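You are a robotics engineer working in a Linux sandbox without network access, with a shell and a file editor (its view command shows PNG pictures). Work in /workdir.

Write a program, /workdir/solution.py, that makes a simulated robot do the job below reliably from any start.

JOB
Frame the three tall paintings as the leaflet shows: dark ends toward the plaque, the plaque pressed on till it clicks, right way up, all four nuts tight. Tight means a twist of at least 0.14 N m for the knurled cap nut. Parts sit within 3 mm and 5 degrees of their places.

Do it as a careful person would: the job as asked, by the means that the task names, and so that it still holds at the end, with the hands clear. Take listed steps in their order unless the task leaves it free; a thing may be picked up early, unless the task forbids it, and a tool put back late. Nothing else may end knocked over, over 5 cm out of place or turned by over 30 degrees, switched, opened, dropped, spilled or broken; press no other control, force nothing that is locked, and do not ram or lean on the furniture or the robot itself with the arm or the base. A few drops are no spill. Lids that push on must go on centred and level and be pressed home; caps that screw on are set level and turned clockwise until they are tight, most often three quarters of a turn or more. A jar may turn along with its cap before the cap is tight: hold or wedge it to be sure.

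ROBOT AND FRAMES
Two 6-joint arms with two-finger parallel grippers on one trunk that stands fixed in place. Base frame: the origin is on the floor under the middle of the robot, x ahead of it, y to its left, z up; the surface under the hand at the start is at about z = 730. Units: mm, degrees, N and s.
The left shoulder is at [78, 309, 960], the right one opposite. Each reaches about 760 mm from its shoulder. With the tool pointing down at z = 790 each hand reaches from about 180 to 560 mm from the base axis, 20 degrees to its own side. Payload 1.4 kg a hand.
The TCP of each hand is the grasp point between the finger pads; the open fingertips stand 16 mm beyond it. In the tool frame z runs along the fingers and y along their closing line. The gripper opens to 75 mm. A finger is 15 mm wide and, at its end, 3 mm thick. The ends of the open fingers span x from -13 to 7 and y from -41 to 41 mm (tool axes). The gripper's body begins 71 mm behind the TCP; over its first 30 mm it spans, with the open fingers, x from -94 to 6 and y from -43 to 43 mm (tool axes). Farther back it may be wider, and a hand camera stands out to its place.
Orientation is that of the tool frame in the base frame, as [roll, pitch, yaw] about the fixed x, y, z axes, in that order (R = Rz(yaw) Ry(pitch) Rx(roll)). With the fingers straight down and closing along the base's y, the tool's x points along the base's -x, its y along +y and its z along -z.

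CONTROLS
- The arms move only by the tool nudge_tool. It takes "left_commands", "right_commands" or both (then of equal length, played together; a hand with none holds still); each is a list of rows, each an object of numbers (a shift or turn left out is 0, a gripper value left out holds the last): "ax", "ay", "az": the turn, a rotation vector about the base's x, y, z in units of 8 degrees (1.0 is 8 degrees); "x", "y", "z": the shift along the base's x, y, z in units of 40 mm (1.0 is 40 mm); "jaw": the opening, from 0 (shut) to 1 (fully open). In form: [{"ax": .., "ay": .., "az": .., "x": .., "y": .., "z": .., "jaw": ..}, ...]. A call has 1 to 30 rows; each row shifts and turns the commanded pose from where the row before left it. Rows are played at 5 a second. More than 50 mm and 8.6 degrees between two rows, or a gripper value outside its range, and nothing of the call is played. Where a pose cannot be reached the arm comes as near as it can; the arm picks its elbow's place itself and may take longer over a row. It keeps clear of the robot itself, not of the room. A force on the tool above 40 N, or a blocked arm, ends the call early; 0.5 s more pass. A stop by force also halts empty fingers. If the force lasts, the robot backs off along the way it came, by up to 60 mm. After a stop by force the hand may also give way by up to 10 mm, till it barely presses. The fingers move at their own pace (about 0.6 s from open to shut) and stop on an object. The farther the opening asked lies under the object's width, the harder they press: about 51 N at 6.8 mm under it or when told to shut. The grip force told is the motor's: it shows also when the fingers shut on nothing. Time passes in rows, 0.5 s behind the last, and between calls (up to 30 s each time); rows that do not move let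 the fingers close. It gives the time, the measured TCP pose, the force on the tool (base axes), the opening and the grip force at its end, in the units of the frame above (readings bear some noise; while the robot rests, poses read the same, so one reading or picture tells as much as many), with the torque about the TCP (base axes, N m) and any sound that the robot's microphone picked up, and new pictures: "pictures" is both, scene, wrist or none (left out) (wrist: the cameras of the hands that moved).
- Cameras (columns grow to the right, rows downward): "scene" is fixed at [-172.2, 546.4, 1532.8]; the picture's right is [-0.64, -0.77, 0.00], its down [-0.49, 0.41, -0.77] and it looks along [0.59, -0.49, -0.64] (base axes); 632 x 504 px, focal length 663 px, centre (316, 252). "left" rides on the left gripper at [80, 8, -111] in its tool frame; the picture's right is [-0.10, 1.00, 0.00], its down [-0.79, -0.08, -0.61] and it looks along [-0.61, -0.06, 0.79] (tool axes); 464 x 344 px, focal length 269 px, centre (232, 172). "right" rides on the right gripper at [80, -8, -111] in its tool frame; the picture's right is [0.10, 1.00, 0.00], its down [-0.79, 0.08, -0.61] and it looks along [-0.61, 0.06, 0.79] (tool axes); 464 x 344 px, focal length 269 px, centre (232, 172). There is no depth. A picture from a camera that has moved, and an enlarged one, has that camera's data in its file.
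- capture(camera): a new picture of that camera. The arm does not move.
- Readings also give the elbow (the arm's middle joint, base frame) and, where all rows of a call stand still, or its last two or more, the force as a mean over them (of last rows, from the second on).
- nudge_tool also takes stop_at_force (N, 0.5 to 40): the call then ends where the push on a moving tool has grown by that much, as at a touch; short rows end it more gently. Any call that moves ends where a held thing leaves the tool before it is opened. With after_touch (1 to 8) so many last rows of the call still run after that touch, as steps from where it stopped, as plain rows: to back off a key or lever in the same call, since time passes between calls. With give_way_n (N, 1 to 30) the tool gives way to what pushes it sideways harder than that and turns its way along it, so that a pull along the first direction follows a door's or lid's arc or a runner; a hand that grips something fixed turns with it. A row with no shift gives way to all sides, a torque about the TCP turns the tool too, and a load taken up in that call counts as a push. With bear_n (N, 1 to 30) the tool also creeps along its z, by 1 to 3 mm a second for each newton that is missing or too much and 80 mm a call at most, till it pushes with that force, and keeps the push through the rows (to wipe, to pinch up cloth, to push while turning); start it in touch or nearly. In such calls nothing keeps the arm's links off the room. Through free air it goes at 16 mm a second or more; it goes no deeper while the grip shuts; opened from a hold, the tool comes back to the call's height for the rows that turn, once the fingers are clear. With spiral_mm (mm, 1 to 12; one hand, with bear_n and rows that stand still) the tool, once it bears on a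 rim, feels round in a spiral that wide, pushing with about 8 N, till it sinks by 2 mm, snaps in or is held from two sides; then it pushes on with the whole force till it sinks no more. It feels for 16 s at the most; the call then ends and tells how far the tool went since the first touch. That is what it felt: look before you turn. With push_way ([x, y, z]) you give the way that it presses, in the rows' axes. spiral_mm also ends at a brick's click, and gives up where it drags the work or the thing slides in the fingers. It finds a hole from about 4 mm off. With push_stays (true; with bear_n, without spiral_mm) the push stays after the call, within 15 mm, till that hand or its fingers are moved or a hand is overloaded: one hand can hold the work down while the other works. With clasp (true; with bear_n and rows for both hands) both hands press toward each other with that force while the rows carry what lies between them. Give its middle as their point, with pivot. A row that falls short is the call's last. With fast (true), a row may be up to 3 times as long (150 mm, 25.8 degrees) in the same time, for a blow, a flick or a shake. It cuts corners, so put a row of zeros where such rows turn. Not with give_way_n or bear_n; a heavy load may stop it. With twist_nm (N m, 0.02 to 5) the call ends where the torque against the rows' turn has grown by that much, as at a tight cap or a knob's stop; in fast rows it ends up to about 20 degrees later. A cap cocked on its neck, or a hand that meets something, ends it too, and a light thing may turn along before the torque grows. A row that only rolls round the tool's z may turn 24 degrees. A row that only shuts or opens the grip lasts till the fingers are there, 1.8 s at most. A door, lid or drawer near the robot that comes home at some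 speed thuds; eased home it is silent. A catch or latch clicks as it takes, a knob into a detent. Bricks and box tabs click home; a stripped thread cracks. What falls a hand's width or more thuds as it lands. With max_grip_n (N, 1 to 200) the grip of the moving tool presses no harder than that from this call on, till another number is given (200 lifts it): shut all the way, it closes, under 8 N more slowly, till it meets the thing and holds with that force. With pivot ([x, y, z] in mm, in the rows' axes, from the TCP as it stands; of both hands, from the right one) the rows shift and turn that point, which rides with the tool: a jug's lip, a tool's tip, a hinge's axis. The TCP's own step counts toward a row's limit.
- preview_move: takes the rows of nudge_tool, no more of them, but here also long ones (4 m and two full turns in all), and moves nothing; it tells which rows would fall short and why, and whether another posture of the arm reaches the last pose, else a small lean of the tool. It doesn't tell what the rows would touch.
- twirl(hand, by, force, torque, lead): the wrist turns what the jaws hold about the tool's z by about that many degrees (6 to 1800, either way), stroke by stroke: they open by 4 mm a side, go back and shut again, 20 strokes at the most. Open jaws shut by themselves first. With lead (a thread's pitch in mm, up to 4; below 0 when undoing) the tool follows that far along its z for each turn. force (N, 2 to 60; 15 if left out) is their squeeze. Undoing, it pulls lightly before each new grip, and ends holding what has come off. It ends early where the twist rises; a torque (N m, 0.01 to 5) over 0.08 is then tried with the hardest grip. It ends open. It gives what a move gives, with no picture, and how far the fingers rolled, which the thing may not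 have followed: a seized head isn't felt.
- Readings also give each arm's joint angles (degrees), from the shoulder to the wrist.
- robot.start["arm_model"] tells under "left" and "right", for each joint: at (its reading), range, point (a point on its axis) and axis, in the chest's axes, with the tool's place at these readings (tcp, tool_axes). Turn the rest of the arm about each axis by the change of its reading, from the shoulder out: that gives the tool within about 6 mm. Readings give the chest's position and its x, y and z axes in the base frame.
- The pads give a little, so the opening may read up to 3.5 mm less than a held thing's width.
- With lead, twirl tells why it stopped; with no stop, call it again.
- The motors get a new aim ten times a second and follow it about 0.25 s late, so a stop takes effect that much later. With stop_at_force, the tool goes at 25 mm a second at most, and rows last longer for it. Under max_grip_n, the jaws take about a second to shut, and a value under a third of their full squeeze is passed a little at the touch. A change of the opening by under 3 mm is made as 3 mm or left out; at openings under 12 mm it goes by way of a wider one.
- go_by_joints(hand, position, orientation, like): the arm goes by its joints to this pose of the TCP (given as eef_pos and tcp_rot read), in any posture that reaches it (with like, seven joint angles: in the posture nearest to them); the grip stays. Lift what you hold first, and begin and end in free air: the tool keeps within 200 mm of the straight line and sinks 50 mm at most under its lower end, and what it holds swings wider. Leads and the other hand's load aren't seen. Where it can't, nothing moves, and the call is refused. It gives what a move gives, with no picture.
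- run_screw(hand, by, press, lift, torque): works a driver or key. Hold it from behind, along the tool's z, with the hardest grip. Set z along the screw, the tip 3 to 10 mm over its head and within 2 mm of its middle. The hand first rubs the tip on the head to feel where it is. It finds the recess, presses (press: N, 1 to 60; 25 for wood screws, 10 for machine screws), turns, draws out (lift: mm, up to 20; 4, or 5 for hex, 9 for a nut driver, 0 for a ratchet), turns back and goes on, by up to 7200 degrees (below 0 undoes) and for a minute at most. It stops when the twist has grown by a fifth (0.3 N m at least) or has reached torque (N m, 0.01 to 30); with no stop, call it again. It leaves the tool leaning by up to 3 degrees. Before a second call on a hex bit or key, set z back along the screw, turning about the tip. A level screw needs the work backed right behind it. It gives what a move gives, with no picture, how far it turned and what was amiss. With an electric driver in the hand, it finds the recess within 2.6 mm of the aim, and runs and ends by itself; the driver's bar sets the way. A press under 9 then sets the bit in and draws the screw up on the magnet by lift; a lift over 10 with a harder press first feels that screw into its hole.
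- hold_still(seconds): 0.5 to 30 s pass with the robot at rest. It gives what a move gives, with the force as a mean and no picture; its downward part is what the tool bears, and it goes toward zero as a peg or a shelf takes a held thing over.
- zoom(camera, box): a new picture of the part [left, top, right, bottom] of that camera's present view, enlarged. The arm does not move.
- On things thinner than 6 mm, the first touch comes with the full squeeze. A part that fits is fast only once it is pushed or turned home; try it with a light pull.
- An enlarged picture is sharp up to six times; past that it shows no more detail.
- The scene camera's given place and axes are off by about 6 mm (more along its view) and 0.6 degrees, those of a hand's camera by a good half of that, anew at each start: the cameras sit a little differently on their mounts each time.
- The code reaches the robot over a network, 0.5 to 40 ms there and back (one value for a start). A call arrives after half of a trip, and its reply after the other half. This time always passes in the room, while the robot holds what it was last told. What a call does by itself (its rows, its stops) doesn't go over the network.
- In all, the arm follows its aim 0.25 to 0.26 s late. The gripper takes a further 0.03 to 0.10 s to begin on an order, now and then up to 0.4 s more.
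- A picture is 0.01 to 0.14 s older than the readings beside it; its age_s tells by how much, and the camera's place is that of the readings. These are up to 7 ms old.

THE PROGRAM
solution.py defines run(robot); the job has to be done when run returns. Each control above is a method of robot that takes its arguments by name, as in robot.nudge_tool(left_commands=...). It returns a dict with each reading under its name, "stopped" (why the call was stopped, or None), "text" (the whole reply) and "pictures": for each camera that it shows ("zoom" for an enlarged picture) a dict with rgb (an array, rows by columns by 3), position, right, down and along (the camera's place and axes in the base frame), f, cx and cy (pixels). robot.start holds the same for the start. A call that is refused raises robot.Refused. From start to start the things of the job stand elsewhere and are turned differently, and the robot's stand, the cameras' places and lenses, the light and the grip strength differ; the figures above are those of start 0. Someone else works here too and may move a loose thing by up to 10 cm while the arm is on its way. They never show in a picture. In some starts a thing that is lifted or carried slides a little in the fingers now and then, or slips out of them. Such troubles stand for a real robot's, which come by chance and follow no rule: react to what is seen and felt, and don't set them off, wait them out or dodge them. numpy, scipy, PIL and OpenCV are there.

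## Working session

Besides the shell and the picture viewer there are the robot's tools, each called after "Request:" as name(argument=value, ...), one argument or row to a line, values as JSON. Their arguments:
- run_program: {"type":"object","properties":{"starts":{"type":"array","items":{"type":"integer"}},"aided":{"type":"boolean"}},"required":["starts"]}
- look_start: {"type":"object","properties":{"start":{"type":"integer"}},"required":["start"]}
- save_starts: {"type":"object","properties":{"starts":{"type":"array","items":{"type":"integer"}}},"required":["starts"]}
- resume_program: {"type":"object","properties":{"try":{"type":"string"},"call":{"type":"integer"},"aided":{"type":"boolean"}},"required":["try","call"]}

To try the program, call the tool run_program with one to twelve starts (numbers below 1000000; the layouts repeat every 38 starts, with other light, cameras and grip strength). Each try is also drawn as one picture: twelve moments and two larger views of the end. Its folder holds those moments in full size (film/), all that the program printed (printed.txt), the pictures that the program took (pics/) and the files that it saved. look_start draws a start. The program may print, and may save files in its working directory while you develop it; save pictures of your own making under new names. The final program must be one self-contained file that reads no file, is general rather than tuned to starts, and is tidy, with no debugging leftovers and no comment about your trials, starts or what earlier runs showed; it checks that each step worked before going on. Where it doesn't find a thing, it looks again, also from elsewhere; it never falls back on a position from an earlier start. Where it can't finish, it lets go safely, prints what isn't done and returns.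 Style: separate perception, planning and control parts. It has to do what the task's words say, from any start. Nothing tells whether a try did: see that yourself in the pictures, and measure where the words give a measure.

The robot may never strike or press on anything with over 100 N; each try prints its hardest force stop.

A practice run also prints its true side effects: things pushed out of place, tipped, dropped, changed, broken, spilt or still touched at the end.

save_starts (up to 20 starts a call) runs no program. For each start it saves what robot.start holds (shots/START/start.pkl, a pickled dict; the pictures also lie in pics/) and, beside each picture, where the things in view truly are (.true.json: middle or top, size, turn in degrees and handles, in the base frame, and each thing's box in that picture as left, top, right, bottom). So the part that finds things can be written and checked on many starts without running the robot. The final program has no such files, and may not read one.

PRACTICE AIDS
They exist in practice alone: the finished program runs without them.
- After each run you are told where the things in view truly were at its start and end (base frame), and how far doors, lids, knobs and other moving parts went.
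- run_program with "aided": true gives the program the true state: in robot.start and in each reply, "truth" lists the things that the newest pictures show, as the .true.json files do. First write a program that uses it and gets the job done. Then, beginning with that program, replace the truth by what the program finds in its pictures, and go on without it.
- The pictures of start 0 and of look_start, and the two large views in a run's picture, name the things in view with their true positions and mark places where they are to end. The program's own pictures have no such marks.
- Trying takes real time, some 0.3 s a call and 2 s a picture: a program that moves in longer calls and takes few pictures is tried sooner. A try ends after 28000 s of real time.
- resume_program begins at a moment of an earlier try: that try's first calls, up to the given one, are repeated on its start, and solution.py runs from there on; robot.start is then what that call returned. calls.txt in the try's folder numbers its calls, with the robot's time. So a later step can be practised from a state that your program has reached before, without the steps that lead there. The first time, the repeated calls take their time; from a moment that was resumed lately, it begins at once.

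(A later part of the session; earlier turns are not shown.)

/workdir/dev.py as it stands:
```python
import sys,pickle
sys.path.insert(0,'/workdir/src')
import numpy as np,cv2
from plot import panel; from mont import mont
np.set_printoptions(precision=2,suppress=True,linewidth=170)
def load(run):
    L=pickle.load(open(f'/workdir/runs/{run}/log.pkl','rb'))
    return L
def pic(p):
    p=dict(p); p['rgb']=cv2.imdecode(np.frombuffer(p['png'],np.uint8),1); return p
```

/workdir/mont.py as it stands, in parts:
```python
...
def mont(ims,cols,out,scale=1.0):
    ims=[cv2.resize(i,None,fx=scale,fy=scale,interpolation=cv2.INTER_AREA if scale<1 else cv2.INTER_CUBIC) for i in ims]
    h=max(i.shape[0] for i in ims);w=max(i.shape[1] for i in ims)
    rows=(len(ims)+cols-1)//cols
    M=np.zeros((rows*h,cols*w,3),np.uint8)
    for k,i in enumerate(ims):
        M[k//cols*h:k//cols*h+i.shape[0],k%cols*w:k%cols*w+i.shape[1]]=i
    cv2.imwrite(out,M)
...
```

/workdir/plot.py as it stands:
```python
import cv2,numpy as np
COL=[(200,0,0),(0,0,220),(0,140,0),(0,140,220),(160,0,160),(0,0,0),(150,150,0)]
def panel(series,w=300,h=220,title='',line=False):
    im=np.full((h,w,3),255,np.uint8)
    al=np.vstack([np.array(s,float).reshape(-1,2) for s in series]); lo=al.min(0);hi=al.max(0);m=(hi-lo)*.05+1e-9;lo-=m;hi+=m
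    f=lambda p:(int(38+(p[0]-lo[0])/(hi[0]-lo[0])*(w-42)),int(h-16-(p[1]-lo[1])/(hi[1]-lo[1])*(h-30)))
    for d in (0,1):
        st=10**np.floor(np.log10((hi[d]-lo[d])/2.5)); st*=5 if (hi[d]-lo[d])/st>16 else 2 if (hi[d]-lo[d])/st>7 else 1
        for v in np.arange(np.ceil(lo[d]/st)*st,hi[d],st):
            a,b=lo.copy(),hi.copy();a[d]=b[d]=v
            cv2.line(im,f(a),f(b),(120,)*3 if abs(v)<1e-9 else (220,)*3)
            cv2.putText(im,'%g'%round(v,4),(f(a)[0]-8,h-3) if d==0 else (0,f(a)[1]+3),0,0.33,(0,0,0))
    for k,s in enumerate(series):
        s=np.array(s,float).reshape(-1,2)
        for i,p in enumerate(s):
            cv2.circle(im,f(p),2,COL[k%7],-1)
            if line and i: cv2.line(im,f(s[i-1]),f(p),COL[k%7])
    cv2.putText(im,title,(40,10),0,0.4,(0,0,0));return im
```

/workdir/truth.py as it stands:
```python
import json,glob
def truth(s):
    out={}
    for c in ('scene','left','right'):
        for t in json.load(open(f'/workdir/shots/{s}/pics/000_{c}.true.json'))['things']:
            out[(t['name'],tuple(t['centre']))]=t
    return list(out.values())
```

Request:
run_program(
  starts=[0,1,2,9,14,17,19,27,29,32,34,35],
)

```text
start 0: the program ran to its end; ended at 47 s after 25 calls; force stops 0; side effects: none; picture: runs/011_start0/film.png
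truly, at the start (base frame, mm): frame back board middle [431.0, -132.0, 752.0], turned -97.0 degrees; mounting cleat middle [363.0, -321.0, 745.0], turned -74.0 degrees; tall orange painting middle [500.0, -410.0, 746.0], turned -90.0 degrees; mounting cleat middle [352.0, -384.0, 745.0], turned -90.0 degrees; tall pink painting middle [500.0, -492.0, 746.0], turned -90.0 degrees; mounting cleat middle [352.0, -450.0, 745.0], turned -90.0 degrees; tall blue painting middle [500.0, -328.0, 746.0], turned -90.0 degrees; long frame rail middle [440.0, 267.0, 750.0], turned -4.0 degrees; short frame rail middle [433.0, 171.0, 750.0], turned -4.0 degrees; long frame rail middle [437.0, 219.0, 750.0], turned -4.0 degrees; short frame rail middle [430.0, 124.0, 750.0], turned -4.0 degrees; title plaque middle [352.0, -508.0, 745.0], turned 0.0 degrees; knurled cap nut middle [284.0, 129.0, 739.0], turned 74.0 degrees; knurled cap nut middle [399.0, 69.0, 746.0], turned -94.0 degrees; knurled cap nut middle [453.0, 65.0, 746.0], turned -94.0 degrees; knurled cap nut middle [506.0, 36.0, 746.0], turned 78.0 degrees
truly, at the end (base frame, mm): frame back board middle [431.0, -132.0, 752.0], turned -97.0 degrees; mounting cleat middle [363.0, -321.0, 745.0], turned -74.0 degrees; tall orange painting middle [500.0, -410.0, 746.0], turned -90.0 degrees; mounting cleat middle [352.0, -384.0, 745.0], turned -90.0 degrees; tall pink painting middle [500.0, -492.0, 746.0], turned -90.0 degrees; mounting cleat middle [352.0, -450.0, 745.0], turned -90.0 degrees; tall blue painting middle [500.0, -328.0, 746.0], turned -90.0 degrees; long frame rail middle [440.0, 267.0, 750.0], turned -4.0 degrees; long frame rail middle [437.0, 219.0, 750.0], turned -4.0 degrees; short frame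 rail middle [430.0, 124.0, 750.0], turned -4.0 degrees; title plaque middle [352.0, -508.0, 745.0], turned 0.0 degrees; knurled cap nut middle [284.0, 129.0, 739.0], turned 74.0 degrees; canvas board middle [430.0, -410.0, 734.0], turned -90.0 degrees; frame rail board middle [433.0, 161.0, 734.0], turned -94.0 degrees; red tea towel middle [677.0, -565.0, 748.0], its own corners [[714.0, -529.0, 731.0], [626.0, -496.0, 754.0], [590.0, -537.0, 733.0], [682.0, -694.0, 731.0]], 33% lying open

start 1: the program ran to its end; ended at 50 s after 25 calls; force stops 0; side effects: none; picture: runs/011_start1/film.png
truly, at the start (base frame, mm): frame back board middle [410.0, 28.0, 752.0], turned -15.0 degrees; mounting cleat middle [352.0, -168.0, 745.0], turned -90.0 degrees; tall orange painting middle [500.0, -260.0, 746.0], turned -90.0 degrees; mounting cleat middle [352.0, -234.0, 745.0], turned -90.0 degrees; tall pink painting middle [500.0, -342.0, 746.0], turned -90.0 degrees; mounting cleat middle [352.0, -300.0, 745.0], turned -90.0 degrees; tall blue painting middle [500.0, -178.0, 746.0], turned -90.0 degrees; long frame rail middle [410.0, 438.0, 750.0], turned 7.0 degrees; short frame rail middle [422.0, 343.0, 750.0], turned 7.0 degrees; long frame rail middle [416.0, 390.0, 750.0], turned 7.0 degrees; short frame rail middle [427.0, 295.0, 750.0], turned 7.0 degrees; title plaque middle [303.0, -364.0, 745.0], turned -24.0 degrees; knurled cap nut middle [292.0, 206.0, 742.0], turned 94.0 degrees; knurled cap nut middle [389.0, 233.0, 746.0], turned 4.0 degrees; knurled cap nut middle [446.0, 222.0, 746.0], turned 174.0 degrees; knurled cap nut middle [510.0, 230.0, 746.0], turned -137.0 degrees
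truly, at the end (base frame, mm): frame back board middle [410.0, 28.0, 752.0], turned -15.0 degrees; mounting cleat middle [352.0, -168.0, 745.0], turned -90.0 degrees; tall orange painting middle [500.0, -260.0, 746.0], turned -90.0 degrees; mounting cleat middle [352.0, -234.0, 745.0], turned -90.0 degrees; tall pink painting middle [500.0, -342.0, 746.0], turned -90.0 degrees; mounting cleat middle [352.0, -300.0, 745.0], turned -90.0 degrees; tall blue painting middle [500.0, -178.0, 746.0], turned -90.0 degrees; long frame rail middle [410.0, 438.0, 750.0], turned 7.0 degrees; short frame rail middle [422.0, 343.0, 750.0], turned 7.0 degrees; long frame rail middle [416.0, 390.0, 750.0], turned 7.0 degrees; short frame rail middle [427.0, 295.0, 750.0], turned 7.0 degrees; title plaque middle [303.0, -364.0, 745.0], turned -24.0 degrees; knurled cap nut middle [292.0, 206.0, 742.0], turned 94.0 degrees; knurled cap nut middle [389.0, 233.0, 746.0], turned 4.0 degrees; knurled cap nut middle [446.0, 222.0, 746.0], turned 174.0 degrees; knurled cap nut middle [510.0, 230.0, 746.0], turned -137.0 degrees

start 2: the program ran to its end; ended at 50 s after 25 calls; force stops 0; side effects: none; picture: runs/011_start2/film.png
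truly, at the start (base frame, mm): frame back board middle [570.0, 22.0, 752.0], turned 97.0 degrees; mounting cleat middle [460.0, -166.0, 745.0], turned 84.0 degrees; tall orange painting middle [599.0, -258.0, 746.0], turned -89.0 degrees; mounting cleat middle [407.0, -246.0, 745.0], turned 93.0 degrees; tall pink painting middle [600.0, -340.0, 746.0], turned -89.0 degrees; mounting cleat middle [451.0, -300.0, 745.0], turned -89.0 degrees; tall blue painting middle [598.0, -176.0, 746.0], turned -89.0 degrees; long frame rail middle [531.0, 412.0, 750.0], turned 1.0 degrees; short frame rail middle [533.0, 316.0, 750.0], turned 1.0 degrees; long frame rail middle [532.0, 364.0, 750.0], turned 1.0 degrees; short frame rail middle [377.0, 244.0, 742.0], turned -89.0 degrees; title plaque middle [452.0, -358.0, 745.0], turned 1.0 degrees; knurled cap nut middle [426.0, 183.0, 746.0], turned -77.0 degrees; knurled cap nut middle [507.0, 211.0, 746.0], turned -89.0 degrees; knurled cap nut middle [561.0, 212.0, 746.0], turned -89.0 degrees; knurled cap nut middle [615.0, 213.0, 746.0], turned -89.0 degrees
truly, at the end (base frame, mm): frame back board middle [570.0, 22.0, 752.0], turned 97.0 degrees; mounting cleat middle [460.0, -166.0, 745.0], turned 84.0 degrees; tall orange painting middle [599.0, -258.0, 746.0], turned -89.0 degrees; mounting cleat middle [407.0, -246.0, 745.0], turned 93.0 degrees; tall pink painting middle [600.0, -340.0, 746.0], turned -89.0 degrees; mounting cleat middle [451.0, -300.0, 745.0], turned -89.0 degrees; tall blue painting middle [598.0, -176.0, 746.0], turned -89.0 degrees; long frame rail middle [531.0, 412.0, 750.0], turned 1.0 degrees; short frame rail middle [533.0, 316.0, 750.0], turned 1.0 degrees; long frame rail middle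 [532.0, 364.0, 750.0], turned 1.0 degrees; short frame rail middle [377.0, 244.0, 742.0], turned -89.0 degrees; title plaque middle [452.0, -358.0, 745.0], turned 1.0 degrees; frame rail board middle [533.0, 306.0, 734.0], turned -89.0 degrees; canvas board middle [529.0, -259.0, 734.0], turned -89.0 degrees

start 9: the program ran to its end; ended at 50 s after 25 calls; force stops 0; side effects: none; picture: runs/011_start9/film.png
truly, at the start (base frame, mm): frame back board middle [489.0, -106.0, 752.0], turned 177.0 degrees; mounting cleat middle [402.0, -268.0, 745.0], turned -90.0 degrees; tall orange painting middle [550.0, -360.0, 746.0], turned -90.0 degrees; mounting cleat middle [402.0, -334.0, 745.0], turned -90.0 degrees; tall pink painting middle [550.0, -442.0, 746.0], turned -90.0 degrees; mounting cleat middle [402.0, -400.0, 745.0], turned -90.0 degrees; tall blue painting middle [550.0, -278.0, 746.0], turned -90.0 degrees; long frame rail middle [418.0, 357.0, 739.0], turned -174.0 degrees; short frame rail middle [480.0, 215.0, 750.0], turned 0.0 degrees; long frame rail middle [480.0, 263.0, 750.0], turned 0.0 degrees; short frame rail middle [524.0, 161.0, 750.0], turned -174.0 degrees; title plaque middle [345.0, -462.0, 745.0], turned 67.0 degrees; knurled cap nut middle [354.0, 94.0, 746.0], turned 153.0 degrees; knurled cap nut middle [453.0, 110.0, 746.0], turned -90.0 degrees; knurled cap nut middle [494.0, 109.0, 746.0], turned -78.0 degrees; knurled cap nut middle [561.0, 110.0, 746.0], turned -90.0 degrees
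truly, at the end (base frame, mm): frame back board middle [489.0, -106.0, 752.0], turned 177.0 degrees; mounting cleat middle [402.0, -268.0, 745.0], turned -90.0 degrees; tall orange painting middle [550.0, -360.0, 746.0], turned -90.0 degrees; mounting cleat middle [402.0, -334.0, 745.0], turned -90.0 degrees; tall pink painting middle [550.0, -442.0, 746.0], turned -90.0 degrees; mounting cleat middle [402.0, -400.0, 745.0], turned -90.0 degrees; tall blue painting middle [550.0, -278.0, 746.0], turned -90.0 degrees; long frame rail middle [418.0, 357.0, 739.0], turned -174.0 degrees; long frame rail middle [480.0, 263.0, 750.0], turned 0.0 degrees; title plaque middle [345.0, -462.0, 745.0], turned 67.0 degrees; knurled cap nut middle [354.0, 94.0, 746.0], turned 153.0 degrees; canvas board middle [480.0, -360.0, 734.0], turned -90.0 degrees; frame rail board middle [480.0, 205.0, 734.0], turned -90.0 degrees

start 14: the program ran to its end; ended at 49 s after 25 calls; force stops 0; side effects: none; picture: runs/011_start14/film.png
truly, at the start (base frame, mm): frame back board middle [552.0, -42.0, 752.0], turned -88.0 degrees; mounting cleat middle [452.0, -218.0, 745.0], turned -90.0 degrees; tall orange painting middle [600.0, -310.0, 746.0], turned -90.0 degrees; mounting cleat middle [452.0, -284.0, 745.0], turned -90.0 degrees; tall pink painting middle [582.0, -388.0, 746.0], turned -79.0 degrees; mounting cleat middle [452.0, -350.0, 745.0], turned -90.0 degrees; tall blue painting middle [600.0, -228.0, 746.0], turned -90.0 degrees; long frame rail middle [505.0, 394.0, 748.0], turned 163.0 degrees; short frame rail middle [371.0, 154.0, 739.0], turned -95.0 degrees; long frame rail middle [533.0, 309.0, 750.0], turned -3.0 degrees;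 short frame rail middle [529.0, 213.0, 750.0], turned -3.0 degrees; title plaque middle [452.0, -408.0, 745.0], turned 0.0 degrees; knurled cap nut middle [445.0, 160.0, 746.0], turned -93.0 degrees; knurled cap nut middle [497.0, 178.0, 746.0], turned -107.0 degrees; knurled cap nut middle [553.0, 155.0, 746.0], turned -93.0 degrees; knurled cap nut middle [578.0, 251.0, 746.0], turned 175.0 degrees
truly, at the end (base frame, mm): frame back board middle [552.0, -42.0, 752.0], turned -88.0 degrees; mounting cleat middle [452.0, -218.0, 745.0], turned -90.0 degrees; tall orange painting middle [600.0, -310.0, 746.0], turned -90.0 degrees; mounting cleat middle [452.0, -284.0, 745.0], turned -90.0 degrees; tall pink painting middle [582.0, -388.0, 746.0], turned -79.0 degrees; mounting cleat middle [452.0, -350.0, 745.0], turned -90.0 degrees; tall blue painting middle [600.0, -228.0, 746.0], turned -90.0 degrees; long frame rail middle [505.0, 394.0, 748.0], turned 163.0 degrees; short frame rail middle [371.0, 154.0, 739.0], turned -95.0 degrees; long frame rail middle [533.0, 309.0, 750.0], turned -3.0 degrees; short frame rail middle [529.0, 213.0, 750.0], turned -3.0 degrees; title plaque middle [452.0, -408.0, 745.0], turned 0.0 degrees; knurled cap nut middle [445.0, 160.0, 746.0], turned -93.0 degrees; knurled cap nut middle [497.0, 178.0, 746.0], turned -107.0 degrees; knurled cap nut middle [553.0, 155.0, 746.0], turned -93.0 degrees; knurled cap nut middle [578.0, 251.0, 746.0], turned 175.0 degrees

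start 17: the program ran to its end; ended at 48 s after 25 calls; force stops 0; side effects: none; picture: runs/011_start17/film.png
truly, at the start (base frame, mm): frame back board middle [573.0, 23.0, 752.0], turned -89.0 degrees; mounting cleat middle [405.0, -174.0, 745.0], turned 79.0 degrees; tall orange painting middle [600.0, -260.0, 746.0], turned -90.0 degrees; mounting cleat middle [504.0, -167.0, 745.0], turned 173.0 degrees; tall pink painting middle [600.0, -342.0, 746.0], turned -90.0 degrees; mounting cleat middle [419.0, -275.0, 745.0], turned 92.0 degrees; tall blue painting middle [600.0, -178.0, 746.0], turned -90.0 degrees; long frame rail middle [535.0, 423.0, 750.0], turned 3.0 degrees; short frame rail middle [539.0, 327.0, 750.0], turned 3.0 degrees; long frame rail middle [537.0, 375.0, 750.0], turned 3.0 degrees; short frame rail middle [542.0, 279.0, 750.0], turned 3.0 degrees; title plaque middle [452.0, -358.0, 745.0], turned 0.0 degrees; knurled cap nut middle [370.0, 201.0, 738.0], turned -73.0 degrees; knurled cap nut middle [517.0, 221.0, 746.0], turned -87.0 degrees; knurled cap nut middle [554.0, 245.0, 746.0], turned 19.0 degrees; knurled cap nut middle [625.0, 226.0, 746.0], turned -87.0 degrees
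truly, at the end (base frame, mm): frame back board middle [573.0, 23.0, 752.0], turned -89.0 degrees; mounting cleat middle [405.0, -174.0, 745.0], turned 79.0 degrees; tall orange painting middle [600.0, -260.0, 746.0], turned -90.0 degrees; mounting cleat middle [504.0, -167.0, 745.0], turned 173.0 degrees; tall pink painting middle [600.0, -342.0, 746.0], turned -90.0 degrees; mounting cleat middle [419.0, -275.0, 745.0], turned 92.0 degrees; tall blue painting middle [600.0, -178.0, 746.0], turned -90.0 degrees; long frame rail middle [535.0, 423.0, 750.0], turned 3.0 degrees; short frame rail middle [539.0, 327.0, 750.0], turned 3.0 degrees; long frame rail middle [537.0, 375.0, 750.0], turned 3.0 degrees; short frame rail middle [542.0, 279.0, 750.0], turned 3.0 degrees; title plaque middle [452.0, -358.0, 745.0], turned 0.0 degrees; knurled cap nut middle [517.0, 221.0, 746.0], turned -87.0 degrees; knurled cap nut middle [554.0, 245.0, 746.0], turned 19.0 degrees; knurled cap nut middle [625.0, 226.0, 746.0], turned -87.0 degrees; frame rail board middle [540.0, 317.0, 734.0], turned -87.0 degrees

start 19: the program ran to its end; ended at 50 s after 25 calls; force stops 0; side effects: none; picture: runs/011_start19/film.png
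truly, at the start (base frame, mm): frame back board middle [387.0, -131.0, 752.0], turned 25.0 degrees; mounting cleat middle [302.0, -318.0, 745.0], turned -90.0 degrees; tall orange painting middle [450.0, -410.0, 746.0], turned -90.0 degrees; mounting cleat middle [289.0, -371.0, 745.0], turned -90.0 degrees; tall pink painting middle [444.0, -525.0, 746.0], turned 129.0 degrees; mounting cleat middle [302.0, -450.0, 745.0], turned -90.0 degrees; tall blue painting middle [450.0, -328.0, 746.0], turned -90.0 degrees; long frame rail middle [382.0, 299.0, 748.0], turned 7.0 degrees; short frame rail middle [386.0, 170.0, 750.0], turned -2.0 degrees; long frame rail middle [438.0, 240.0, 750.0], turned 179.0 degrees; short frame rail middle [384.0, 122.0, 750.0], turned -2.0 degrees; title plaque middle [331.0, -514.0, 745.0], turned -8.0 degrees; knurled cap nut middle [239.0, 119.0, 741.0], turned -68.0 degrees; knurled cap nut middle [355.0, 66.0, 746.0], turned -92.0 degrees; knurled cap nut middle [420.0, 66.0, 746.0], turned 63.0 degrees; knurled cap nut middle [463.0, 62.0, 746.0], turned -92.0 degrees
truly, at the end (base frame, mm): frame back board middle [387.0, -131.0, 752.0], turned 25.0 degrees; mounting cleat middle [302.0, -318.0, 745.0], turned -90.0 degrees; tall orange painting middle [450.0, -410.0, 746.0], turned -90.0 degrees; mounting cleat middle [289.0, -371.0, 745.0], turned -90.0 degrees; tall pink painting middle [444.0, -525.0, 746.0], turned 129.0 degrees; mounting cleat middle [302.0, -450.0, 745.0], turned -90.0 degrees; tall blue painting middle [450.0, -328.0, 746.0], turned -90.0 degrees; long frame rail middle [382.0, 299.0, 748.0], turned 7.0 degrees; short frame rail middle [386.0, 170.0, 750.0], turned -2.0 degrees; long frame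 rail middle [438.0, 240.0, 750.0], turned 179.0 degrees; short frame rail middle [384.0, 122.0, 750.0], turned -2.0 degrees; title plaque middle [331.0, -514.0, 745.0], turned -8.0 degrees; knurled cap nut middle [239.0, 119.0, 741.0], turned -68.0 degrees; knurled cap nut middle [355.0, 66.0, 746.0], turned -92.0 degrees; knurled cap nut middle [420.0, 66.0, 746.0], turned 63.0 degrees; knurled cap nut middle [463.0, 62.0, 746.0], turned -92.0 degrees

start 27: the program ran to its end; ended at 50 s after 25 calls; force stops 0; side effects: none; picture: runs/011_start27/film.png
truly, at the start (base frame, mm): frame back board middle [514.0, -86.0, 752.0], turned -89.0 degrees; mounting cleat middle [364.0, -284.0, 745.0], turned 91.0 degrees; tall orange painting middle [550.0, -360.0, 746.0], turned -90.0 degrees; mounting cleat middle [402.0, -334.0, 745.0], turned -90.0 degrees; tall pink painting middle [550.0, -442.0, 746.0], turned -90.0 degrees; mounting cleat middle [402.0, -400.0, 745.0], turned -90.0 degrees; tall blue painting middle [550.0, -278.0, 746.0], turned -90.0 degrees; long frame rail middle [423.0, 347.0, 748.0], turned -146.0 degrees; short frame rail middle [467.0, 212.0, 750.0], turned 5.0 degrees; long frame rail middle [329.0, 105.0, 747.0], turned 87.0 degrees; short frame rail middle [509.0, 248.0, 750.0], turned -176.0 degrees; title plaque middle [402.0, -458.0, 745.0], turned 0.0 degrees; knurled cap nut middle [389.0, 143.0, 746.0], turned -158.0 degrees; knurled cap nut middle [449.0, 105.0, 746.0], turned -85.0 degrees; knurled cap nut middle [502.0, 110.0, 746.0], turned -85.0 degrees; knurled cap nut middle [548.0, 97.0, 746.0], turned -109.0 degrees
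truly, at the end (base frame, mm): frame back board middle [514.0, -86.0, 752.0], turned -89.0 degrees; mounting cleat middle [364.0, -284.0, 745.0], turned 91.0 degrees; tall orange painting middle [550.0, -360.0, 746.0], turned -90.0 degrees; mounting cleat middle [402.0, -334.0, 745.0], turned -90.0 degrees; tall pink painting middle [550.0, -442.0, 746.0], turned -90.0 degrees; mounting cleat middle [402.0, -400.0, 745.0], turned -90.0 degrees; tall blue painting middle [550.0, -278.0, 746.0], turned -90.0 degrees; long frame rail middle [423.0, 347.0, 748.0], turned -146.0 degrees; short frame rail middle [467.0, 212.0, 750.0], turned 5.0 degrees; long frame rail middle [329.0, 105.0, 747.0], turned 87.0 degrees; short frame rail middle [509.0, 248.0, 750.0], turned -176.0 degrees; title plaque middle [402.0, -458.0, 745.0], turned 0.0 degrees; knurled cap nut middle [389.0, 143.0, 746.0], turned -158.0 degrees; knurled cap nut middle [449.0, 105.0, 746.0], turned -85.0 degrees; knurled cap nut middle [502.0, 110.0, 746.0], turned -85.0 degrees; knurled cap nut middle [548.0, 97.0, 746.0], turned -109.0 degrees

start 29: the program ran to its end; ended at 50 s after 25 calls; force stops 0; side effects: none; picture: runs/011_start29/film.png
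truly, at the start (base frame, mm): frame back board middle [392.0, 3.0, 752.0], turned -170.0 degrees; mounting cleat middle [352.0, -168.0, 745.0], turned -90.0 degrees; tall orange painting middle [500.0, -260.0, 746.0], turned -90.0 degrees; mounting cleat middle [352.0, -234.0, 745.0], turned -90.0 degrees; tall pink painting middle [485.0, -360.0, 746.0], turned -78.0 degrees; mounting cleat middle [352.0, -300.0, 745.0], turned -90.0 degrees; tall blue painting middle [500.0, -178.0, 746.0], turned -90.0 degrees; long frame rail middle [356.0, 442.0, 747.0], turned 172.0 degrees; short frame rail middle [427.0, 309.0, 750.0], turned -2.0 degrees; long frame rail middle [429.0, 357.0, 750.0], turned -2.0 degrees; short frame rail middle [434.0, 250.0, 750.0], turned 170.0 degrees; title plaque middle [352.0, -358.0, 745.0], turned 0.0 degrees; knurled cap nut middle [279.0, 245.0, 739.0], turned -99.0 degrees; knurled cap nut middle [397.0, 205.0, 746.0], turned -92.0 degrees; knurled cap nut middle [451.0, 203.0, 746.0], turned -92.0 degrees; knurled cap nut middle [505.0, 202.0, 746.0], turned -92.0 degrees
truly, at the end (base frame, mm): frame back board middle [392.0, 3.0, 752.0], turned -170.0 degrees; mounting cleat middle [352.0, -168.0, 745.0], turned -90.0 degrees; tall orange painting middle [500.0, -260.0, 746.0], turned -90.0 degrees; mounting cleat middle [352.0, -234.0, 745.0], turned -90.0 degrees; tall pink painting middle [485.0, -360.0, 746.0], turned -78.0 degrees; mounting cleat middle [352.0, -300.0, 745.0], turned -90.0 degrees; tall blue painting middle [500.0, -178.0, 746.0], turned -90.0 degrees; long frame rail middle [356.0, 442.0, 747.0], turned 172.0 degrees; short frame rail middle [427.0, 309.0, 750.0], turned -2.0 degrees; long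 frame rail middle [429.0, 357.0, 750.0], turned -2.0 degrees; short frame rail middle [434.0, 250.0, 750.0], turned 170.0 degrees; title plaque middle [352.0, -358.0, 745.0], turned 0.0 degrees; knurled cap nut middle [279.0, 245.0, 739.0], turned -99.0 degrees; frame rail board middle [427.0, 299.0, 734.0], turned -92.0 degrees; canvas board middle [430.0, -260.0, 734.0], turned -90.0 degrees; red tea towel middle [678.0, -415.0, 748.0], its own corners [[714.0, -379.0, 731.0], [626.0, -345.0, 754.0], [590.0, -387.0, 733.0], [682.0, -544.0, 731.0]], 33% lying open

start 32: the program ran to its end; ended at 48 s after 25 calls; force stops 0; side effects: none; picture: runs/011_start32/film.png
truly, at the start (base frame, mm): frame back board middle [510.0, 68.0, 752.0], turned -180.0 degrees; mounting cleat middle [402.0, -118.0, 745.0], turned -90.0 degrees; tall orange painting middle [550.0, -210.0, 746.0], turned -90.0 degrees; mounting cleat middle [402.0, -184.0, 745.0], turned -90.0 degrees; tall pink painting middle [550.0, -292.0, 746.0], turned -90.0 degrees; mounting cleat middle [355.0, -249.0, 745.0], turned 96.0 degrees; tall blue painting middle [550.0, -128.0, 746.0], turned -90.0 degrees; long frame rail middle [527.0, 492.0, 749.0], turned 13.0 degrees; short frame rail middle [471.0, 363.0, 750.0], turned 1.0 degrees; long frame rail middle [470.0, 411.0, 750.0], turned 1.0 degrees; short frame rail middle [472.0, 315.0, 750.0], turned 1.0 degrees; title plaque middle [419.0, -319.0, 745.0], turned -117.0 degrees; knurled cap nut middle [321.0, 338.0, 739.0], turned 94.0 degrees; knurled cap nut middle [429.0, 245.0, 746.0], turned 92.0 degrees; knurled cap nut middle [516.0, 243.0, 746.0], turned 34.0 degrees; knurled cap nut middle [554.0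, 260.0, 746.0], turned -89.0 degrees
truly, at the end (base frame, mm): frame back board middle [510.0, 68.0, 752.0], turned -180.0 degrees; mounting cleat middle [402.0, -118.0, 745.0], turned -90.0 degrees; tall orange painting middle [550.0, -210.0, 746.0], turned -90.0 degrees; mounting cleat middle [402.0, -184.0, 745.0], turned -90.0 degrees; tall pink painting middle [550.0, -292.0, 746.0], turned -90.0 degrees; mounting cleat middle [355.0, -249.0, 745.0], turned 96.0 degrees; tall blue painting middle [550.0, -128.0, 746.0], turned -90.0 degrees; long frame rail middle [527.0, 492.0, 749.0], turned 13.0 degrees; short frame rail middle [471.0, 363.0, 750.0], turned 1.0 degrees; long frame rail middle [470.0, 411.0, 750.0], turned 1.0 degrees; short frame rail middle [472.0, 315.0, 750.0], turned 1.0 degrees; title plaque middle [419.0, -319.0, 745.0], turned -117.0 degrees; knurled cap nut middle [321.0, 338.0, 739.0], turned 94.0 degrees; knurled cap nut middle [429.0, 245.0, 746.0], turned 92.0 degrees; knurled cap nut middle [516.0, 243.0, 746.0], turned 34.0 degrees; knurled cap nut middle [554.0, 260.0, 746.0], turned -89.0 degrees

start 34: the program ran to its end; ended at 49 s after 25 calls; force stops 0; side effects: none; picture: runs/011_start34/film.png
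truly, at the start (base frame, mm): frame back board middle [571.0, -79.0, 752.0], turned -87.0 degrees; mounting cleat middle [450.0, -267.0, 745.0], turned -88.0 degrees; tall orange painting middle [601.0, -355.0, 746.0], turned -88.0 degrees; mounting cleat middle [452.0, -333.0, 745.0], turned -88.0 degrees; tall pink painting middle [603.0, -437.0, 746.0], turned -88.0 degrees; mounting cleat middle [454.0, -399.0, 745.0], turned -88.0 degrees; tall blue painting middle [599.0, -273.0, 746.0], turned -88.0 degrees; long frame rail middle [558.0, 368.0, 739.0], turned -4.0 degrees; short frame rail middle [530.0, 215.0, 750.0], turned 0.0 degrees; long frame rail middle [530.0, 263.0, 750.0], turned 0.0 degrees; short frame rail middle [530.0, 167.0, 750.0], turned 0.0 degrees; title plaque middle [455.0, -457.0, 745.0], turned 2.0 degrees; knurled cap nut middle [399.0, 101.0, 746.0], turned 14.0 degrees; knurled cap nut middle [505.0, 87.0, 746.0], turned -105.0 degrees; knurled cap nut middle [543.0, 78.0, 746.0], turned 163.0 degrees; knurled cap nut middle [611.0, 110.0, 746.0], turned -90.0 degrees
truly, at the end (base frame, mm): frame back board middle [571.0, -79.0, 752.0], turned -87.0 degrees; mounting cleat middle [450.0, -267.0, 745.0], turned -88.0 degrees; tall orange painting middle [601.0, -355.0, 746.0], turned -88.0 degrees; mounting cleat middle [452.0, -333.0, 745.0], turned -88.0 degrees; tall pink painting middle [603.0, -437.0, 746.0], turned -88.0 degrees; mounting cleat middle [454.0, -399.0, 745.0], turned -88.0 degrees; tall blue painting middle [599.0, -273.0, 746.0], turned -88.0 degrees; long frame rail middle [558.0, 368.0, 739.0], turned -4.0 degrees; short frame rail middle [530.0, 215.0, 750.0], turned 0.0 degrees; long frame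 rail middle [530.0, 263.0, 750.0], turned 0.0 degrees; short frame rail middle [530.0, 167.0, 750.0], turned 0.0 degrees; title plaque middle [455.0, -457.0, 745.0], turned 2.0 degrees; knurled cap nut middle [399.0, 101.0, 746.0], turned 14.0 degrees; canvas board middle [531.0, -357.0, 734.0], turned -88.0 degrees; frame rail board middle [530.0, 205.0, 734.0], turned -90.0 degrees

start 35: the program ran to its end; ended at 49 s after 25 calls; force stops 0; side effects: none; picture: runs/011_start35/film.png
truly, at the start (base frame, mm): frame back board middle [528.0, -33.0, 752.0], turned -95.0 degrees; mounting cleat middle [399.0, -214.0, 745.0], turned 68.0 degrees; tall orange painting middle [600.0, -310.0, 746.0], turned -90.0 degrees; mounting cleat middle [452.0, -284.0, 745.0], turned -90.0 degrees; tall pink painting middle [600.0, -392.0, 746.0], turned -90.0 degrees; mounting cleat middle [452.0, -350.0, 745.0], turned -90.0 degrees; tall blue painting middle [600.0, -228.0, 746.0], turned -90.0 degrees; long frame rail middle [530.0, 361.0, 750.0], turned 0.0 degrees; short frame rail middle [369.0, 134.0, 739.0], turned 89.0 degrees; long frame rail middle [530.0, 313.0, 750.0], turned 0.0 degrees; short frame rail middle [530.0, 217.0, 750.0], turned 0.0 degrees; title plaque middle [452.0, -408.0, 745.0], turned 0.0 degrees; knurled cap nut middle [459.0, 144.0, 746.0], turned -94.0 degrees; knurled cap nut middle [503.0, 160.0, 746.0], turned -90.0 degrees; knurled cap nut middle [557.0, 160.0, 746.0], turned -90.0 degrees; knurled cap nut middle [605.0, 259.0, 746.0], turned -140.0 degrees
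truly, at the end (base frame, mm): frame back board middle [528.0, -33.0, 752.0], turned -95.0 degrees; mounting cleat middle [399.0, -214.0, 745.0], turned 68.0 degrees; tall orange painting middle [600.0, -310.0, 746.0], turned -90.0 degrees; mounting cleat middle [452.0, -284.0, 745.0], turned -90.0 degrees; tall pink painting middle [600.0, -392.0, 746.0], turned -90.0 degrees; mounting cleat middle [452.0, -350.0, 745.0], turned -90.0 degrees; tall blue painting middle [600.0, -228.0, 746.0], turned -90.0 degrees; long frame rail middle [530.0, 361.0, 750.0], turned 0.0 degrees; long frame rail middle [530.0, 313.0, 750.0], turned 0.0 degrees; short frame rail middle [530.0, 217.0, 750.0], turned 0.0 degrees; title plaque middle [452.0, -408.0, 745.0], turned 0.0 degrees; knurled cap nut middle [503.0, 160.0, 746.0], turned -90.0 degrees; knurled cap nut middle [557.0, 160.0, 746.0], turned -90.0 degrees; canvas board middle [530.0, -310.0, 734.0], turned -90.0 degrees; frame rail board middle [530.0, 255.0, 734.0], turned -90.0 degrees
```

```bash
cd /workdir
python3 - <<'EOF'
from dev import *
L=load('011_start19');N=pickle.load(open('runs/011_start19/notes.pkl','rb'))
ims=[pic(L[n][2]['pictures'][h])['rgb'][...,::-1] for n,t,h,c,m in N if t=='survey']
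mont(ims[:20],4,'v/a.png',0.85)
EOF
```

```text
(no output)
```

View /workdir/v/a.png

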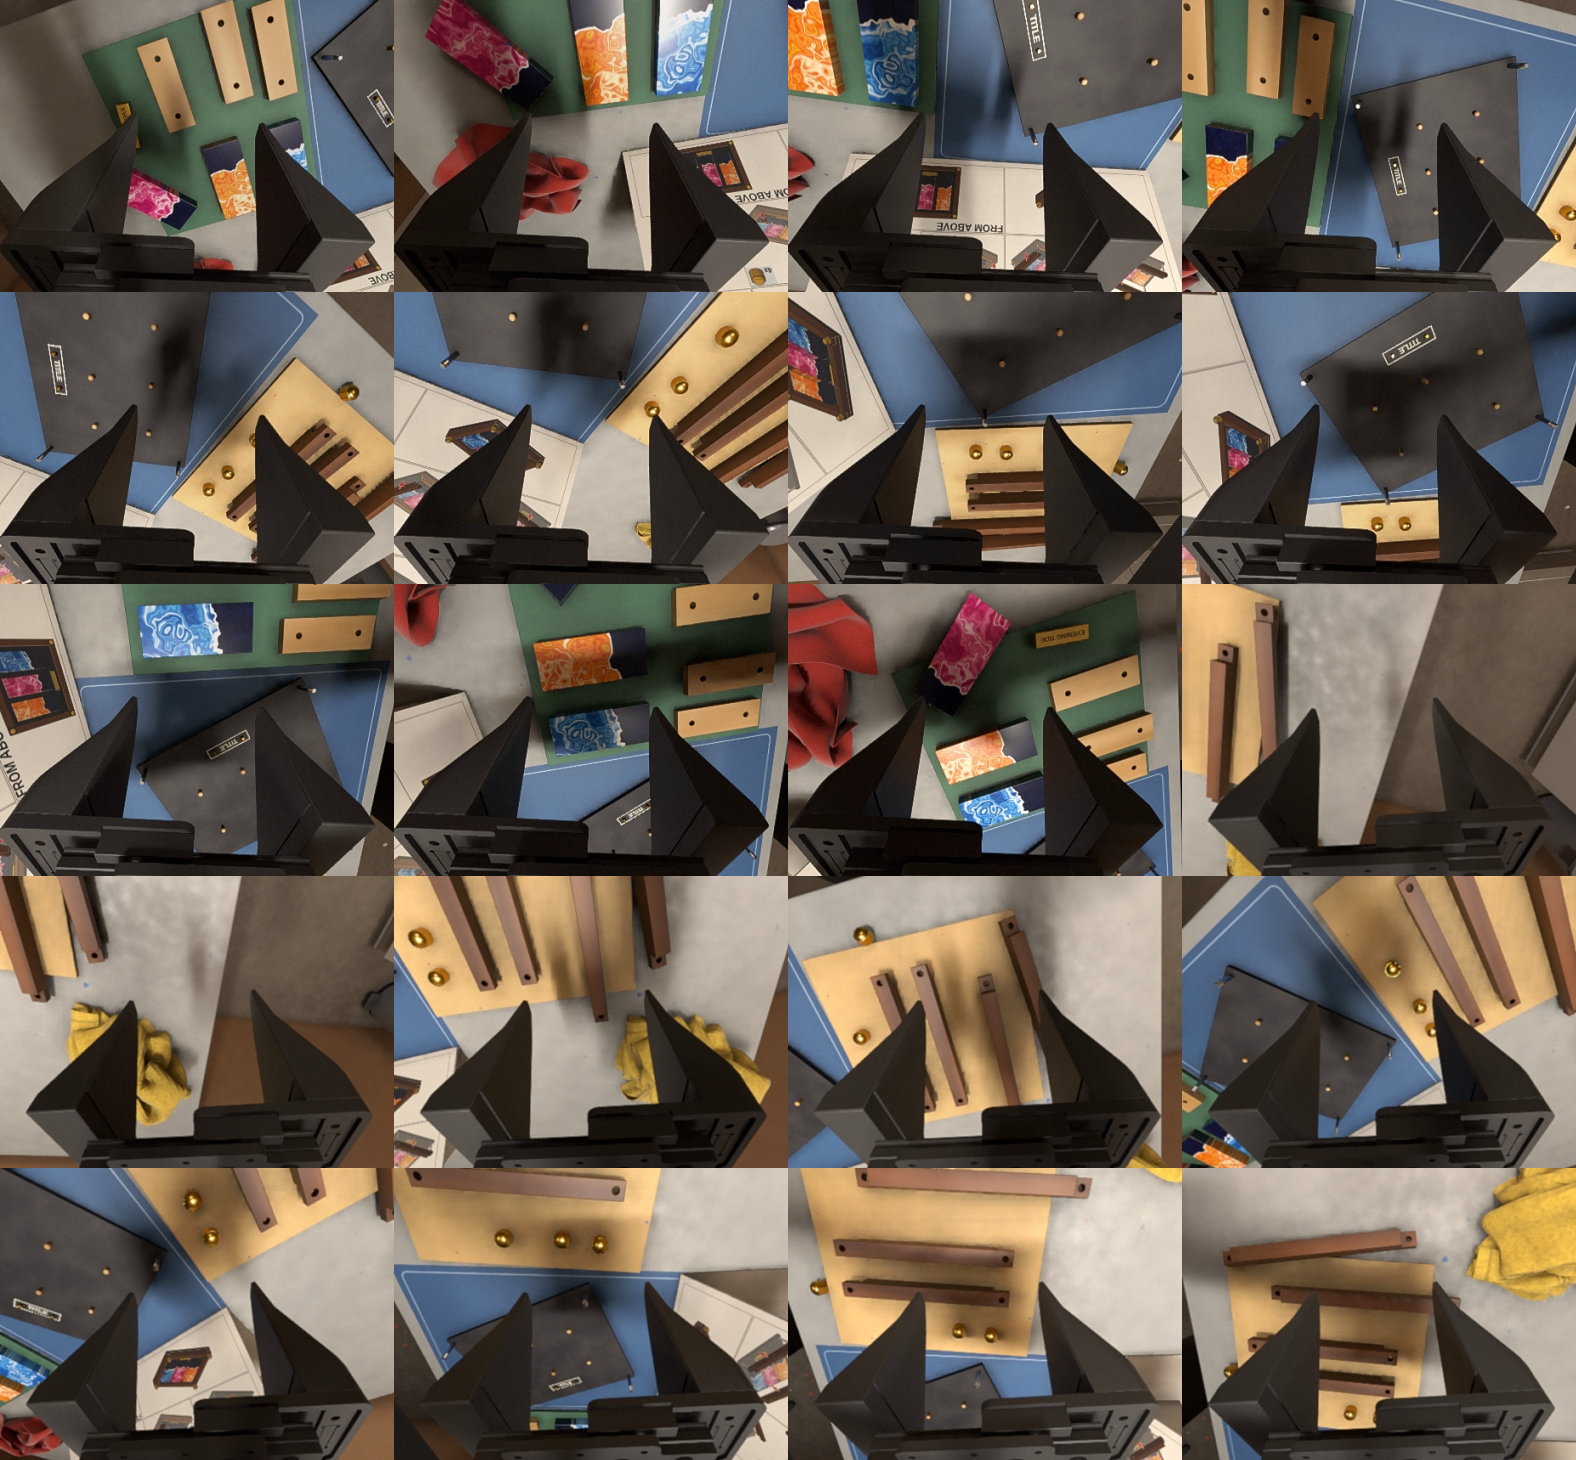

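```bash
cd /workdir; python3 - <<'EOF'
from dev import *
L=load('008_start10')
Z=[pic(e[2]['pictures']['zoom'])['rgb'][...,::-1] for i,e in enumerate(L) if e[0]=='zoom']
print(len(Z))
mont(Z[:20],5,'v/a.png',0.62)
EOF
python3 -c "
from truth import truth
for s in (0,1,19,14,27):
  for t in truth(s):
    if ('nut' in t['name'] or 'rail' in t['name']) and (t.get('tilt',0)>2 or abs(t['centre'][2]-746)>0.6 and 'nut' in t['name']): print(s,{k:v for k,v in t.items() if k!='box'})
"
```

```text
14
0 {'name': 'knurled cap nut', 'centre': [284.0, 129.0, 739.0], 'size': [19.0, 19.0, 16.0], 'yaw': 74.0, 'tilt': 90, 'foot_top_z': [726.0, 751.0]}
1 {'name': 'knurled cap nut', 'centre': [292.0, 206.0, 742.0], 'size': [19.0, 19.0, 16.0], 'yaw': 94.0, 'tilt': 29, 'foot_top_z': [729.0, 754.0]}
19 {'name': 'long frame rail', 'centre': [382.0, 299.0, 748.0], 'size': [238.0, 18.0, 24.0], 'yaw': 7.0, 'tilt': 13, 'foot_top_z': [730.0, 766.0]}
19 {'name': 'knurled cap nut', 'centre': [239.0, 119.0, 741.0], 'size': [19.0, 19.0, 16.0], 'yaw': -68.0, 'tilt': 32, 'foot_top_z': [728.0, 755.0]}
14 {'name': 'long frame rail', 'centre': [505.0, 394.0, 748.0], 'size': [238.0, 18.0, 24.0], 'yaw': 163.0, 'tilt': 10, 'foot_top_z': [730.0, 767.0]}
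14 {'name': 'short frame rail', 'centre': [371.0, 154.0, 739.0], 'size': [198.0, 18.0, 24.0], 'yaw': -95.0, 'tilt': 90, 'foot_top_z': [730.0, 748.0]}
27 {'name': 'long frame rail', 'centre': [423.0, 347.0, 748.0], 'size': [238.0, 18.0, 24.0], 'yaw': -146.0, 'tilt': 6, 'foot_top_z': [730.0, 767.0]}
27 {'name': 'long frame rail', 'centre': [329.0, 105.0, 747.0], 'size': [238.0, 18.0, 24.0], 'yaw': 87.0, 'tilt': 14, 'foot_top_z': [730.0, 765.0]}
```

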